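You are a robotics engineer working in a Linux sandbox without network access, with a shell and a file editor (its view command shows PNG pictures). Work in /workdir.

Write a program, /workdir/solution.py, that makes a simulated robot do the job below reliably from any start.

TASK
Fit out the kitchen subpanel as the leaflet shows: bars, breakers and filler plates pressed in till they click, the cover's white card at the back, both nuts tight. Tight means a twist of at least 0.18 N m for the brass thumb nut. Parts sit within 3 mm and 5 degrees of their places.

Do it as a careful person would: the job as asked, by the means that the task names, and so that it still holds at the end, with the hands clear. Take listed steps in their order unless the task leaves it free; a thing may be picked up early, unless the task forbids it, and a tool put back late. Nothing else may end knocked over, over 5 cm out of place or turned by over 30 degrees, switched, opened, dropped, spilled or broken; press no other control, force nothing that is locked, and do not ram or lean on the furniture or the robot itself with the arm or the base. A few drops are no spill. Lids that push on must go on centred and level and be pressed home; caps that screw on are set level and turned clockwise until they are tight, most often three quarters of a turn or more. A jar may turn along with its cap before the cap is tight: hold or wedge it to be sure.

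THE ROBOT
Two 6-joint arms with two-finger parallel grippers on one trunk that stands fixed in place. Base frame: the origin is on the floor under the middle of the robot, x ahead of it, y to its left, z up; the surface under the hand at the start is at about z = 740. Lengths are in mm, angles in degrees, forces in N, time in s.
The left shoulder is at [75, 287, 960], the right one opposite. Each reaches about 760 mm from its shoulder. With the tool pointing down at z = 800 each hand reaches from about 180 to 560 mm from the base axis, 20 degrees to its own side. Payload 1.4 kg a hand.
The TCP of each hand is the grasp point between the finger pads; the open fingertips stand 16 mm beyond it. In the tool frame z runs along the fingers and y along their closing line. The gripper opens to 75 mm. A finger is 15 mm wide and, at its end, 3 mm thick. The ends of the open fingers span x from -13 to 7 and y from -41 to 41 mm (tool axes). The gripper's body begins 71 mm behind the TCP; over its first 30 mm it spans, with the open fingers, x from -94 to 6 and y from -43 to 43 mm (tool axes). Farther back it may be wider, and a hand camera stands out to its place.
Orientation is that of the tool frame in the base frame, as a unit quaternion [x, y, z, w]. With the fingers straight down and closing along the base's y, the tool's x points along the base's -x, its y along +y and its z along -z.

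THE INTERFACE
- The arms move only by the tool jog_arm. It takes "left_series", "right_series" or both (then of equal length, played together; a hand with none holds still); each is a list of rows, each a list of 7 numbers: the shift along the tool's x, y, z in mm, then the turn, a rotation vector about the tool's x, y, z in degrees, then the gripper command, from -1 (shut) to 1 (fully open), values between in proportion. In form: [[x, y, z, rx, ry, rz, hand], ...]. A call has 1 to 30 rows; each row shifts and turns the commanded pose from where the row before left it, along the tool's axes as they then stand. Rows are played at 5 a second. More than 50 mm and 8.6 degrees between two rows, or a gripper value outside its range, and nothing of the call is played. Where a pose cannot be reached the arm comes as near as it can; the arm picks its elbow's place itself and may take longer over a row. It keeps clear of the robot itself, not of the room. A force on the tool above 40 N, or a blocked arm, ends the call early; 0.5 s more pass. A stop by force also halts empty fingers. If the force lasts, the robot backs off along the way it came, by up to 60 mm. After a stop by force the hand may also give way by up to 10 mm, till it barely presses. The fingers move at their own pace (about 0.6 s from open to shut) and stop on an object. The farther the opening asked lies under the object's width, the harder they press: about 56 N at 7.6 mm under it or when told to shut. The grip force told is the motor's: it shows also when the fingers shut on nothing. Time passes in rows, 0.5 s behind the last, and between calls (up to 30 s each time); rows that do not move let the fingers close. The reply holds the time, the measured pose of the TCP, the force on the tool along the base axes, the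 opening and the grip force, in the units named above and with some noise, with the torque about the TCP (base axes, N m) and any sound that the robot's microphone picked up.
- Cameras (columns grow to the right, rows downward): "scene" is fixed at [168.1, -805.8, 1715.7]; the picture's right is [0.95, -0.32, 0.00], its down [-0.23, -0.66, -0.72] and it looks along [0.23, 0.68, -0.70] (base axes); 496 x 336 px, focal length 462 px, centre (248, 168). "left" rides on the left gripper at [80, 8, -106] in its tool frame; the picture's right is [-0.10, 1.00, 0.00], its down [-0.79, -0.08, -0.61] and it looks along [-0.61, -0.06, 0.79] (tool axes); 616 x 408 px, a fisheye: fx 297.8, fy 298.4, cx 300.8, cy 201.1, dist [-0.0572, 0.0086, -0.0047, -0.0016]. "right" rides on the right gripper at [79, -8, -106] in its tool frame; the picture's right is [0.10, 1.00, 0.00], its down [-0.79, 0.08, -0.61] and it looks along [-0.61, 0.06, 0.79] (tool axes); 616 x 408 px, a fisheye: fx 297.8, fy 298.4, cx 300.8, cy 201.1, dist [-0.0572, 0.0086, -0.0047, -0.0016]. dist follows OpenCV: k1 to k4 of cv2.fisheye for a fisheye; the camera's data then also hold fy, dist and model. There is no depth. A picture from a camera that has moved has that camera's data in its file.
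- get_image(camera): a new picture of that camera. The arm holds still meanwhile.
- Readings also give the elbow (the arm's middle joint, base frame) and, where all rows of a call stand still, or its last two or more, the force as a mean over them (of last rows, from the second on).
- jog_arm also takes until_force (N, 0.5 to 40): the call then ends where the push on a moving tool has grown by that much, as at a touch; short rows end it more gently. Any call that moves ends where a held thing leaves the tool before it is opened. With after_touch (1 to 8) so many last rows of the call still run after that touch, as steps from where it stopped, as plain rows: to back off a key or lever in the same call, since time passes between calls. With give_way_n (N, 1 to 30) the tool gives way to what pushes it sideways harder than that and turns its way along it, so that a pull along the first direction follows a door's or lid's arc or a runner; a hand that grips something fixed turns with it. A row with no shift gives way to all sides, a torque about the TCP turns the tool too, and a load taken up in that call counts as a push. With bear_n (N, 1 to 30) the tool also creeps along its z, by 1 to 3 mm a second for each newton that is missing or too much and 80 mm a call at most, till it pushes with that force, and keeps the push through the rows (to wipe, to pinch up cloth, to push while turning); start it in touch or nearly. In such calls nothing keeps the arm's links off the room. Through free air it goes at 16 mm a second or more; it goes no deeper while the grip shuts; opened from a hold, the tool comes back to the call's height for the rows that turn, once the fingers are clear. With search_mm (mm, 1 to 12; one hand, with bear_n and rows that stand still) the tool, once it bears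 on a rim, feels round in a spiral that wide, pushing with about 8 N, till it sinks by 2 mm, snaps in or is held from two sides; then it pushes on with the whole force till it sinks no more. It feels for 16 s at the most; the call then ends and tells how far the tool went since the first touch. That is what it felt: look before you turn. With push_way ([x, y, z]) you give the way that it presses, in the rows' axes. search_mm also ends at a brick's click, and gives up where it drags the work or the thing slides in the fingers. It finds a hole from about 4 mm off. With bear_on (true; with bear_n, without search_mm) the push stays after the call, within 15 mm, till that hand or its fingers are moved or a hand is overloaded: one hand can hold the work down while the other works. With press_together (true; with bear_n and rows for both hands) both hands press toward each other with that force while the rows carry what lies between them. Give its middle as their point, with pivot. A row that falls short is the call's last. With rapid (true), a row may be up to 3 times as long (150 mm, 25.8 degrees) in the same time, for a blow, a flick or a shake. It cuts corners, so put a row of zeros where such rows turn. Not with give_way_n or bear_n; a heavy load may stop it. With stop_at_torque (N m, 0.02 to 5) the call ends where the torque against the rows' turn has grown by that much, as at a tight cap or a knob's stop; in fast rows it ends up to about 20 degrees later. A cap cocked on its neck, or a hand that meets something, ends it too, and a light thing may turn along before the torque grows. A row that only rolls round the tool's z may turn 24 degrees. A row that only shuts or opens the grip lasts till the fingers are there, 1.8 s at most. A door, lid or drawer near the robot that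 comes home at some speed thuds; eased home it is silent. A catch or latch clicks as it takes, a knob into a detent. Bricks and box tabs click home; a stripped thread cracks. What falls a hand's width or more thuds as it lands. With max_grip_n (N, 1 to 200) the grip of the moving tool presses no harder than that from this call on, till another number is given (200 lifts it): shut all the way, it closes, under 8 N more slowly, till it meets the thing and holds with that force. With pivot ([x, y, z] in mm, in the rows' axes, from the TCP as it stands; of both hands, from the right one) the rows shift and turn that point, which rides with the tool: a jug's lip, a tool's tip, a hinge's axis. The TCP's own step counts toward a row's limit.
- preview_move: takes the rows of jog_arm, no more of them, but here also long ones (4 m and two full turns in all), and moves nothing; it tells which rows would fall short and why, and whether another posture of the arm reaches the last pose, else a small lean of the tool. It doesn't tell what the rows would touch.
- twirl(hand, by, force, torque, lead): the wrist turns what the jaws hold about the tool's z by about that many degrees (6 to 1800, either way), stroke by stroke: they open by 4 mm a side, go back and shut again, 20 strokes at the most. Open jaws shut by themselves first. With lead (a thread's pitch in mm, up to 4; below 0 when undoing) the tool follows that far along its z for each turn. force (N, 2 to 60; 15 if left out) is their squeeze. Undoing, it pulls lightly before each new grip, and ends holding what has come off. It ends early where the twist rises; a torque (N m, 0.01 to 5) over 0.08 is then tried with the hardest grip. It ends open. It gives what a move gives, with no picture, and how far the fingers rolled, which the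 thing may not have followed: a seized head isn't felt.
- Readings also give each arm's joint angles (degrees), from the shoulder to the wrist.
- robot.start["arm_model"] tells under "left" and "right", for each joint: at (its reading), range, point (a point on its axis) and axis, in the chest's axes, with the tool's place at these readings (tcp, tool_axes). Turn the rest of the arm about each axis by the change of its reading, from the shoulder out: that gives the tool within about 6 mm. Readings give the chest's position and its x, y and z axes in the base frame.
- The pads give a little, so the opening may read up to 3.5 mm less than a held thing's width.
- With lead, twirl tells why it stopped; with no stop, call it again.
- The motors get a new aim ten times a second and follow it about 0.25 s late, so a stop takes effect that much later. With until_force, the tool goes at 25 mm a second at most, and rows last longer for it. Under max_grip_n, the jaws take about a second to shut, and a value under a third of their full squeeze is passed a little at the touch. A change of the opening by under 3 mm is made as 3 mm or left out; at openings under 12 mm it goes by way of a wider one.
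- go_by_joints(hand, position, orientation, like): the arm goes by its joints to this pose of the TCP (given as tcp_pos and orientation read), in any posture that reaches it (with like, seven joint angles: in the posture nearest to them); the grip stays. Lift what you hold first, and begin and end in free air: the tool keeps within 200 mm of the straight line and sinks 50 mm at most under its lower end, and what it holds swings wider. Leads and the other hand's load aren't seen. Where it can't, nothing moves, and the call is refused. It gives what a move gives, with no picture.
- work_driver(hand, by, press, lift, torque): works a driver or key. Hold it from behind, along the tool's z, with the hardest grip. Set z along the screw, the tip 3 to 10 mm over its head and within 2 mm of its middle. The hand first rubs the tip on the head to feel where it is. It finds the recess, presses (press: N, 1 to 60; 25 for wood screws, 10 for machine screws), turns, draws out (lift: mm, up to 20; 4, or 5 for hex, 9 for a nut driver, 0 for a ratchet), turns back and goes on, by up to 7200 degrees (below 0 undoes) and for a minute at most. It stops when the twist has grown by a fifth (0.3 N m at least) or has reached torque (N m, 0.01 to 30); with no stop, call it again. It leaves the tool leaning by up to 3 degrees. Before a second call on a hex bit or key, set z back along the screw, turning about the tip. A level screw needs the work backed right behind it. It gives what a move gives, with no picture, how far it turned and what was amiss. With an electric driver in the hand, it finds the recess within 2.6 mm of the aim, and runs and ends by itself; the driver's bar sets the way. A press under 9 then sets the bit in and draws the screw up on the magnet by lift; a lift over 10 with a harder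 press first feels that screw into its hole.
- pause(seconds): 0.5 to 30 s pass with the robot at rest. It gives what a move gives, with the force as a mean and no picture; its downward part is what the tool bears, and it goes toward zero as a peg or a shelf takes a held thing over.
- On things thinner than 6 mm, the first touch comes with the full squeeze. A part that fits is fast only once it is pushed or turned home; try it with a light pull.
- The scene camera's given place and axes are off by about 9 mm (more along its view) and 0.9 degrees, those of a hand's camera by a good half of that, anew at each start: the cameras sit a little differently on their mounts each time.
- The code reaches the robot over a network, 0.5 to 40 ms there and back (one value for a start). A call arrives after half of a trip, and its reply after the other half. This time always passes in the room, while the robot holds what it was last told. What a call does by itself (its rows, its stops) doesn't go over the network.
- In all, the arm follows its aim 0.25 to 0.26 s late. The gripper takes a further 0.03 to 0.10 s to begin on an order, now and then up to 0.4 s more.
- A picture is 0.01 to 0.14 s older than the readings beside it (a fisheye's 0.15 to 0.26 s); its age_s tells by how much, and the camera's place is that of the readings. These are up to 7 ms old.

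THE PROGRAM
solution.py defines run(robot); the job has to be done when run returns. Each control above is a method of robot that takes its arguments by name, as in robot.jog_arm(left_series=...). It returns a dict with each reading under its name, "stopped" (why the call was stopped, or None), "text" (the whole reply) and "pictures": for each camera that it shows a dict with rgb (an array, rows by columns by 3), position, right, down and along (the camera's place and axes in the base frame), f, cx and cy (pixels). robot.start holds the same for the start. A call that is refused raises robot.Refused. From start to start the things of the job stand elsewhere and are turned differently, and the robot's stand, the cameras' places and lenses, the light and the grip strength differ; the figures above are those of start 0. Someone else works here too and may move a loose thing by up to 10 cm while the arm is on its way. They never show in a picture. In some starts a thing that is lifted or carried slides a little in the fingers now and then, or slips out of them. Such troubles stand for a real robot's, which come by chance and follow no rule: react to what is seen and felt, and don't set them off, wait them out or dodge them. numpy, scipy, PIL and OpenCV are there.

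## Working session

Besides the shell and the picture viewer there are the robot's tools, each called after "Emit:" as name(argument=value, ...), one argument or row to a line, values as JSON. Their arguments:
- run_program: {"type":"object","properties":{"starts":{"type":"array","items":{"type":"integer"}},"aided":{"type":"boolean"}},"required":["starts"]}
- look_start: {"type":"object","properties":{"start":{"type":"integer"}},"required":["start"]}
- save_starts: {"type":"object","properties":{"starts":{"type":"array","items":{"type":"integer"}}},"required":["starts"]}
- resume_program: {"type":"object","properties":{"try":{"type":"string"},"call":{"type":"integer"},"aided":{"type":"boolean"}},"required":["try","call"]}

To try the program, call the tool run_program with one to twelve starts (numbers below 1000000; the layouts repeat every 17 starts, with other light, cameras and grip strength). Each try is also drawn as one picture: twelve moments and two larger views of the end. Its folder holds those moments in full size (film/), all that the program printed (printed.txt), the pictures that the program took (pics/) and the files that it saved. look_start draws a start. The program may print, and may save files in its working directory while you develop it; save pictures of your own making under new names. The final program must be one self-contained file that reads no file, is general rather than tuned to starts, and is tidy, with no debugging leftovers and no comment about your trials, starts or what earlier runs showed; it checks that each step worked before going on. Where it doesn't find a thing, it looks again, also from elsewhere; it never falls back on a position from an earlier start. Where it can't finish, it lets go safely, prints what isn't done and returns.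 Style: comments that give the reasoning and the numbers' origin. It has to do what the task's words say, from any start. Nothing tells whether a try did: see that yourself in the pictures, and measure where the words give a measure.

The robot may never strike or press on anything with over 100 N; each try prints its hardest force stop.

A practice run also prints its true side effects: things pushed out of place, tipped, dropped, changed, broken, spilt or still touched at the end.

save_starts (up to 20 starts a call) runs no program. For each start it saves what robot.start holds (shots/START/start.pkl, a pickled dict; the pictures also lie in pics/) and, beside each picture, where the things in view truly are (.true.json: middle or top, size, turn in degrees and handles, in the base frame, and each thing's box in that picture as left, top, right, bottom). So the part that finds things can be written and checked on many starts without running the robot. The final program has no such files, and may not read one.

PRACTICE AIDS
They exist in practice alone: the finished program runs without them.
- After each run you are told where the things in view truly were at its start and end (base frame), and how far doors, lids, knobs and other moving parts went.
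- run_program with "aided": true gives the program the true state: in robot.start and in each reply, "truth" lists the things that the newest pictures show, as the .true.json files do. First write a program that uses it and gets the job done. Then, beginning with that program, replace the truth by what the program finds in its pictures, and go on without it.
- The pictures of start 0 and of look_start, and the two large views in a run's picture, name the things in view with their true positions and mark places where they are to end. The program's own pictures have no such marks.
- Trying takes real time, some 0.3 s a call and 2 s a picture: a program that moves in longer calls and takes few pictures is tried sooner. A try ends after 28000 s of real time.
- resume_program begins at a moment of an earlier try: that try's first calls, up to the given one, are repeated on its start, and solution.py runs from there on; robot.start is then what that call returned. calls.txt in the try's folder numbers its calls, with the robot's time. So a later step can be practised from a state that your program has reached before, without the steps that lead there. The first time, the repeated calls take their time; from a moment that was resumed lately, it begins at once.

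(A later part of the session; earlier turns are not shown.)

Emit:
run_program(
  starts=[1721,1724,1730,1732],
)

```text
start 1721: the program ran to its end; ended at 1696 s after 1080 calls; force stops 0; side effects: none; picture: runs/038_start1721/film.png
truly, at the start (base frame, mm): subpanel enclosure middle [471.0, 130.0, 775.0], turned 8.0 degrees; subpanel cover middle [487.0, 421.0, 753.0], turned 11.0 degrees; black double breaker middle [324.0, -109.0, 765.0], turned 179.0 degrees; red single breaker middle [495.0, -59.0, 753.0], turned 89.0 degrees; red single breaker middle [393.0, -252.0, 782.0], turned -91.0 degrees; yellow single breaker middle [504.0, -226.0, 782.0], turned -91.0 degrees; blue single breaker middle [394.0, -197.0, 782.0], turned -91.0 degrees; green single breaker middle [504.0, -173.0, 782.0], turned -91.0 degrees; blue single breaker middle [393.0, -307.0, 782.0], turned -91.0 degrees; white neutral bar middle [579.0, -173.0, 761.0], turned -91.0 degrees; green ground bar middle [653.0, -250.0, 755.0], turned -115.0 degrees; white filler plate middle [495.0, -273.0, 756.0], turned -91.0 degrees; white filler plate middle [495.0, -323.0, 756.0], turned -91.0 degrees; brass thumb nut middle [571.0, -314.0, 757.0], turned -91.0 degrees; brass thumb nut middle [637.0, -31.0, 748.0], turned 71.0 degrees; breaker carrier middle [489.0, -218.0, 748.0], turned -91.0 degrees
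truly, at the end (base frame, mm): subpanel enclosure middle [471.0, 130.0, 775.0], turned 8.0 degrees; subpanel cover middle [472.0, 130.0, 808.0], turned 8.0 degrees; black double breaker middle [396.0, 120.0, 782.0], turned 8.0 degrees; red single breaker middle [424.0, 124.0, 782.0], turned 7.0 degrees; red single breaker middle [443.0, 127.0, 782.0], turned 7.0 degrees; yellow single breaker middle [461.0, 129.0, 782.0], turned 6.0 degrees; blue single breaker middle [499.0, 134.0, 782.0], turned 6.0 degrees; green single breaker middle [518.0, 137.0, 782.0], turned 7.0 degrees; blue single breaker middle [537.0, 139.0, 782.0], turned 7.0 degrees; white filler plate middle [481.0, 131.0, 799.0], turned -172.0 degrees; white filler plate middle [557.0, 141.0, 799.0], turned -172.0 degrees; brass thumb nut middle [571.0, 224.0, 805.0], turned -109.0 degrees; breaker carrier middle [489.0, -218.0, 748.0], turned -91.0 degrees
Setback: it doesn't go home
The subpanel is fitted out.

start 1724: the program ran to its end; ended at 944 s after 389 calls; force stops 0; side effects: none; picture: runs/038_start1724/film.png
truly, at the start (base frame, mm): subpanel enclosure middle [520.0, 284.0, 775.0], turned 7.0 degrees; subpanel cover middle [483.0, 610.0, 753.0], turned -32.0 degrees; black double breaker middle [329.0, 48.0, 768.0], turned 161.0 degrees; red single breaker middle [422.0, 87.0, 754.0], turned 90.0 degrees; red single breaker middle [395.0, -100.0, 782.0], turned -90.0 degrees; yellow single breaker middle [505.0, -73.0, 782.0], turned -90.0 degrees; blue single breaker middle [395.0, -45.0, 782.0], turned -90.0 degrees; green single breaker middle [505.0, -20.0, 782.0], turned -90.0 degrees; blue single breaker middle [395.0, -155.0, 782.0],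 turned -90.0 degrees; white neutral bar middle [580.0, -18.0, 761.0], turned -90.0 degrees; green ground bar middle [648.0, -97.0, 757.0], turned -115.0 degrees; white filler plate middle [474.0, -122.0, 756.0], turned 100.0 degrees; white filler plate middle [497.0, -170.0, 756.0], turned -90.0 degrees; brass thumb nut middle [565.0, -148.0, 757.0], turned -46.0 degrees; brass thumb nut middle [646.0, 75.0, 753.0], turned -16.0 degrees; breaker carrier middle [490.0, -65.0, 748.0], turned -90.0 degrees
truly, at the end (base frame, mm): subpanel enclosure middle [520.0, 284.0, 775.0], turned 7.0 degrees; subpanel cover middle [483.0, 610.0, 753.0], turned -32.0 degrees; black double breaker middle [329.0, 48.0, 768.0], turned 161.0 degrees; red single breaker middle [422.0, 87.0, 754.0], turned 90.0 degrees; red single breaker middle [395.0, -100.0, 782.0], turned -90.0 degrees; yellow single breaker middle [505.0, -73.0, 782.0], turned -90.0 degrees; blue single breaker middle [395.0, -45.0, 782.0], turned -90.0 degrees; green single breaker middle [505.0, -20.0, 782.0], turned -90.0 degrees; blue single breaker middle [395.0, -155.0, 782.0], turned -90.0 degrees; white neutral bar middle [512.0, 350.0, 756.0], turned 7.0 degrees; green ground bar middle [708.0, -110.0, 748.0], turned -100.0 degrees; white filler plate middle [474.0, -122.0, 756.0], turned 100.0 degrees; white filler plate middle [497.0, -170.0, 756.0], turned -90.0 degrees; brass thumb nut middle [565.0, -148.0, 757.0], turned -46.0 degrees; brass thumb nut middle [646.0, 75.0, 753.0], turned -16.0 degrees
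Setback: the ground bar isn't where it was
Setback: no way to bring a ground bar to its place
Setback: no way to bring a ground bar to its place
Setback: no way to bring a ground bar to its place
Setback: no way to bring a ground bar to its place
Setback: no way to bring a ground bar to its place
Setback: no way to bring a ground bar to its place
Setback: no way to bring a ground bar to its place
Setback: no way to bring a ground bar to its place
Setback: no way to bring a ground bar to its place
Setback: no way to bring a ground bar to its place
Setback: no way to bring a ground bar to its place
Setback: no way to bring a ground bar to its place
Setback: no way to bring a ground bar to its place
Setback: no way to bring a ground bar to its place
Setback: no way to bring a ground bar to its place
Setback: no way to bring a ground bar to its place
Setback: no way to bring a ground bar to its place
Not done: ground bar, black breaker, red breaker, red breaker, yellow breaker, blue breaker, green breaker, blue breaker, cover, nut, nut, filler, filler

start 1730: the program ran to its end; ended at 1588 s after 984 calls; force stops 0; side effects: none; picture: runs/038_start1730/film.png
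truly, at the start (base frame, mm): subpanel enclosure middle [511.0, 234.0, 775.0], turned -86.0 degrees; subpanel cover middle [453.0, 597.0, 753.0], turned 74.0 degrees; black double breaker middle [324.0, 84.0, 763.0], turned 124.0 degrees; red single breaker middle [505.0, 33.0, 782.0], turned -90.0 degrees; red single breaker middle [395.0, -100.0, 782.0], turned -90.0 degrees; yellow single breaker middle [505.0, -73.0, 782.0], turned -90.0 degrees; blue single breaker middle [395.0, -45.0, 782.0], turned -90.0 degrees; green single breaker middle [505.0, -20.0, 782.0], turned -90.0 degrees; blue single breaker middle [395.0, -155.0, 782.0], turned -90.0 degrees; white neutral bar middle [580.0, -18.0, 761.0], turned -90.0 degrees; green ground bar middle [671.0, -96.0, 753.0], turned -134.0 degrees; white filler plate middle [497.0, -120.0, 756.0], turned -90.0 degrees; white filler plate middle [497.0, -170.0, 756.0], turned -90.0 degrees; brass thumb nut middle [563.0, -156.0, 757.0], turned 138.0 degrees; brass thumb nut middle [683.0, 152.0, 748.0], turned -107.0 degrees; breaker carrier middle [490.0, -65.0, 748.0], turned -90.0 degrees
truly, at the end (base frame, mm): subpanel enclosure middle [493.0, 232.0, 775.0], turned -86.0 degrees; subpanel cover middle [494.0, 231.0, 808.0], turned -86.0 degrees; black double breaker middle [487.0, 308.0, 782.0], turned -85.0 degrees; red single breaker middle [489.0, 279.0, 782.0], turned -85.0 degrees; red single breaker middle [490.0, 260.0, 782.0], turned -85.0 degrees; yellow single breaker middle [492.0, 241.0, 782.0], turned -85.0 degrees; blue single breaker middle [495.0, 203.0, 782.0], turned -86.0 degrees; green single breaker middle [496.0, 184.0, 782.0], turned -86.0 degrees; blue single breaker middle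 [498.0, 166.0, 782.0], turned -85.0 degrees; white filler plate middle [494.0, 221.0, 799.0], turned 95.0 degrees; white filler plate middle [500.0, 146.0, 799.0], turned -85.0 degrees; brass thumb nut middle [581.0, 126.0, 805.0], turned 162.0 degrees; brass thumb nut middle [404.0, 337.0, 805.0], turned -151.0 degrees
The subpanel is fitted out.

start 1732: the program ran to its end; ended at 1234 s after 736 calls; force stops 0; side effects: none; picture: runs/038_start1732/film.png
truly, at the start (base frame, mm): subpanel enclosure middle [393.0, 180.0, 775.0], turned -8.0 degrees; subpanel cover middle [388.0, 515.0, 753.0], turned 36.0 degrees; black double breaker middle [283.0, -86.0, 782.0], turned -84.0 degrees; red single breaker middle [391.0, -65.0, 782.0], turned -84.0 degrees; red single breaker middle [295.0, -208.0, 782.0], turned -84.0 degrees; yellow single breaker middle [402.0, -170.0, 782.0], turned -84.0 degrees; blue single breaker middle [289.0, -153.0, 782.0], turned -84.0 degrees; green single breaker middle [396.0, -118.0, 782.0], turned -84.0 degrees; blue single breaker middle [300.0, -263.0, 782.0], turned -84.0 degrees; white neutral bar middle [471.0, -109.0, 761.0], turned -84.0 degrees; green ground bar middle [552.0, -198.0, 755.0], turned -110.0 degrees; white filler plate middle [373.0, -214.0, 756.0], turned 119.0 degrees; white filler plate middle [403.0, -268.0, 756.0], turned -84.0 degrees; brass thumb nut middle [478.0, -250.0, 757.0], turned -84.0 degrees; brass thumb nut middle [556.0, 22.0, 748.0], turned 6.0 degrees; breaker carrier middle [386.0, -164.0, 748.0], turned -84.0 degrees
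truly, at the end (base frame, mm): subpanel enclosure middle [393.0, 180.0, 775.0], turned -8.0 degrees; subpanel cover middle [394.0, 179.0, 808.0], turned -8.0 degrees; black double breaker middle [318.0, 190.0, 782.0], turned -8.0 degrees; red single breaker middle [346.0, 186.0, 782.0], turned -8.0 degrees; red single breaker middle [365.0, 184.0, 782.0], turned -8.0 degrees; yellow single breaker middle [384.0, 181.0, 782.0], turned -8.0 degrees; blue single breaker middle [421.0, 176.0, 782.0], turned -8.0 degrees; green single breaker middle [440.0, 173.0, 782.0], turned -8.0 degrees; blue single breaker middle [459.0, 171.0, 782.0], turned -8.0 degrees; white filler plate middle [403.0, 178.0, 798.0], turned 172.0 degrees; white filler plate middle [479.0, 167.0, 799.0], turned 172.0 degrees; brass thumb nut middle [515.0, 244.0, 805.0], turned 142.0 degrees; brass thumb nut middle [271.0, 116.0, 805.0], turned -89.0 degrees; breaker carrier middle [386.0, -164.0, 748.0], turned -84.0 degrees
The subpanel is fitted out.
```

```bash
cd /workdir; cmp solution.py v/solution_ends.py && echo same; ls runs/038_start1724/pics | grep png | sort -n | tr '\n' ' '; echo; ls runs/038_start1721/pics | grep png | sort -n | tail -22 | tr '\n' ' '; ls runs/038_start1721/film
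```

```text
same
000_left.png 000_right.png 000_scene.png 004_left.png 006_left.png 009_left.png 011_left.png 014_left.png 017_left.png 019_left.png 023_right.png 026_right.png 029_right.png 031_right.png 034_right.png 036_right.png 039_right.png 043_left.png 046_left.png 048_left.png 054_left.png 057_left.png 059_left.png 061_left.png 069_left.png 072_left.png 074_left.png 080_left.png 082_left.png 084_left.png 087_left.png 089_left.png 091_left.png 093_left.png 098_left.png 100_left.png 102_left.png 104_left.png 107_left.png 114_left.png 117_right.png 120_right.png 123_right.png 126_right.png 128_right.png 131_right.png 133_right.png 135_right.png 138_right.png 140_right.png 142_right.png 145_right.png 147_right.png 149_right.png 152_right.png 154_right.png 156_right.png 159_right.png 161_right.png 163_right.png 166_right.png 168_right.png 170_right.png 173_right.png 175_right.png 177_right.png 180_right.png 182_right.png 184_right.png 187_left.png 189_left.png 192_left.png 194_left.png 196_left.png 198_left.png 200_left.png 203_right.png 206_right.png 208_right.png 210_right.png 212_right.png 214_right.png 216_right.png 220_left.png 222_left.png 224_left.png 226_left.png 228_left.png 230_left.png 233_left.png 236_right.png 238_right.png 240_right.png 242_right.png 244_right.png 246_right.png 249_right.png 252_left.png 254_left.png 256_left.png 258_left.png 261_left.png 263_left.png 265_left.png 268_right.png 270_right.png 272_right.png 274_right.png 277_right.png 279_right.png 281_right.png 284_left.png 286_left.png 288_left.png 291_left.png 293_left.png 295_left.png 297_left.png 300_right.png 302_right.png 304_right.png 306_right.png 308_right.png 311_right.png 313_right.png 315_right.png 317_right.png 319_right.png 322_right.png 324_right.png 326_right.png 328_right.png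 330_right.png 332_right.png 335_right.png 337_right.png 339_right.png 342_left.png 344_left.png 346_left.png 348_left.png 350_left.png 352_left.png 354_left.png 358_right.png 360_right.png 362_right.png 364_right.png 366_right.png 368_right.png 370_right.png 373_left.png 375_left.png 378_left.png 380_left.png 382_left.png 384_left.png 386_left.png 389_right.png 391_right.png 393_right.png 395_right.png 397_right.png 399_right.png 401_right.png 405_left.png 407_left.png 409_left.png 411_left.png 413_left.png 415_left.png 417_left.png 420_right.png 422_right.png 424_right.png 427_right.png 429_right.png 431_right.png 433_right.png 
1066_left.png 1068_left.png 1070_left.png 1077_left.png 1080_right.png 1082_right.png 1087_right.png 1089_right.png 1091_right.png 1100_right.png 1103_left.png 1105_left.png 1113_left.png 1115_left.png 1117_left.png 1119_left.png 1121_left.png 1123_left.png 1127_left.png 1132_left.png 1134_left.png 1140_left.png 00_0s.png
01_36s.png
02_116s.png
03_171s.png
04_279s.png
05_395s.png
06_604s.png
07_835s.png
08_1027s.png
09_1210s.png
10_1493s.png
11_1696s.png
```

View /workdir/runs/038_start1721/film.png

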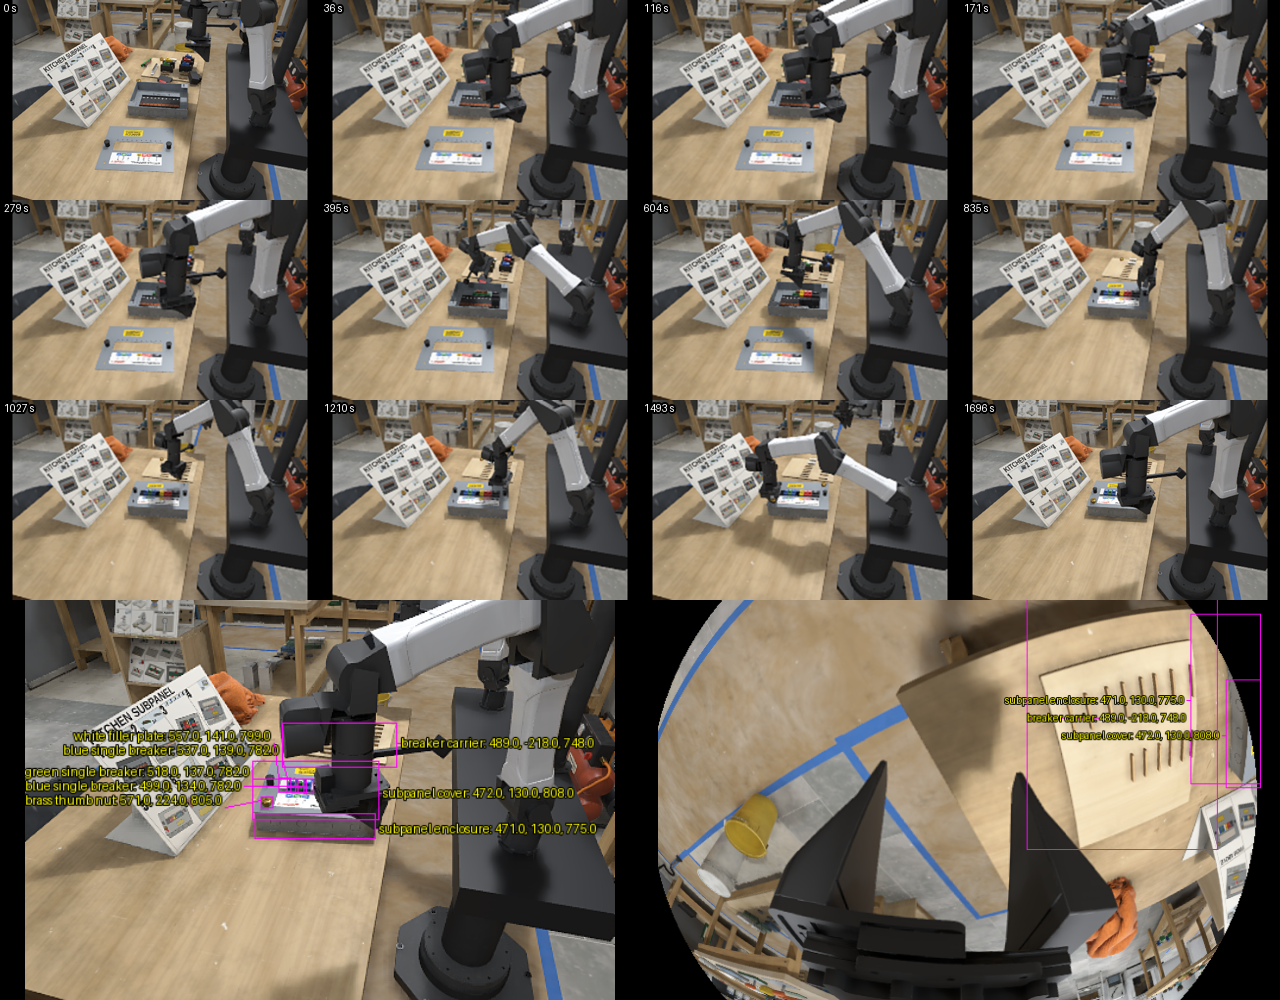

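View /workdir/runs/038_start1724/film.png

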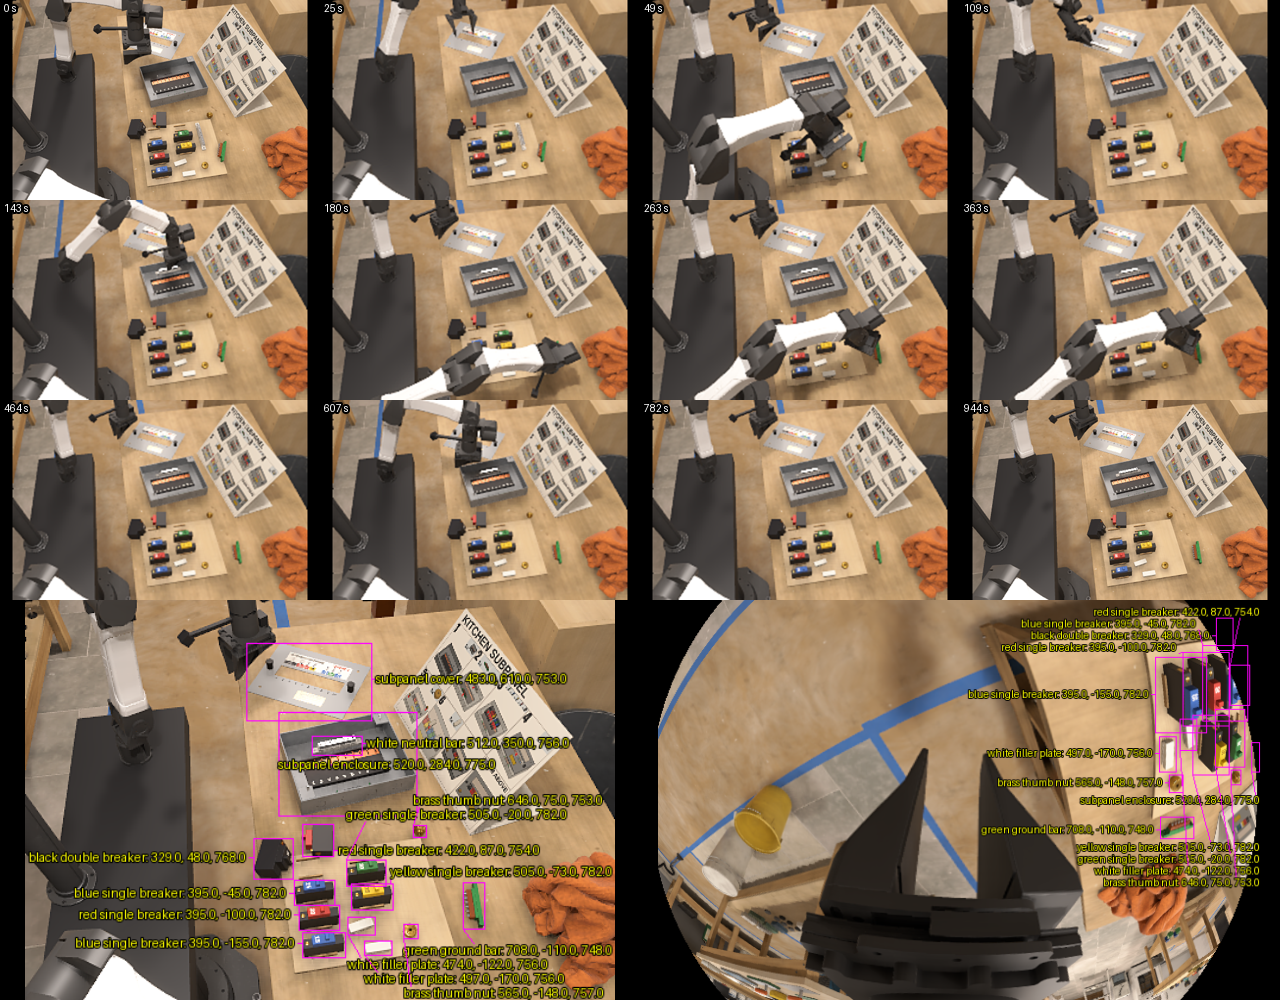

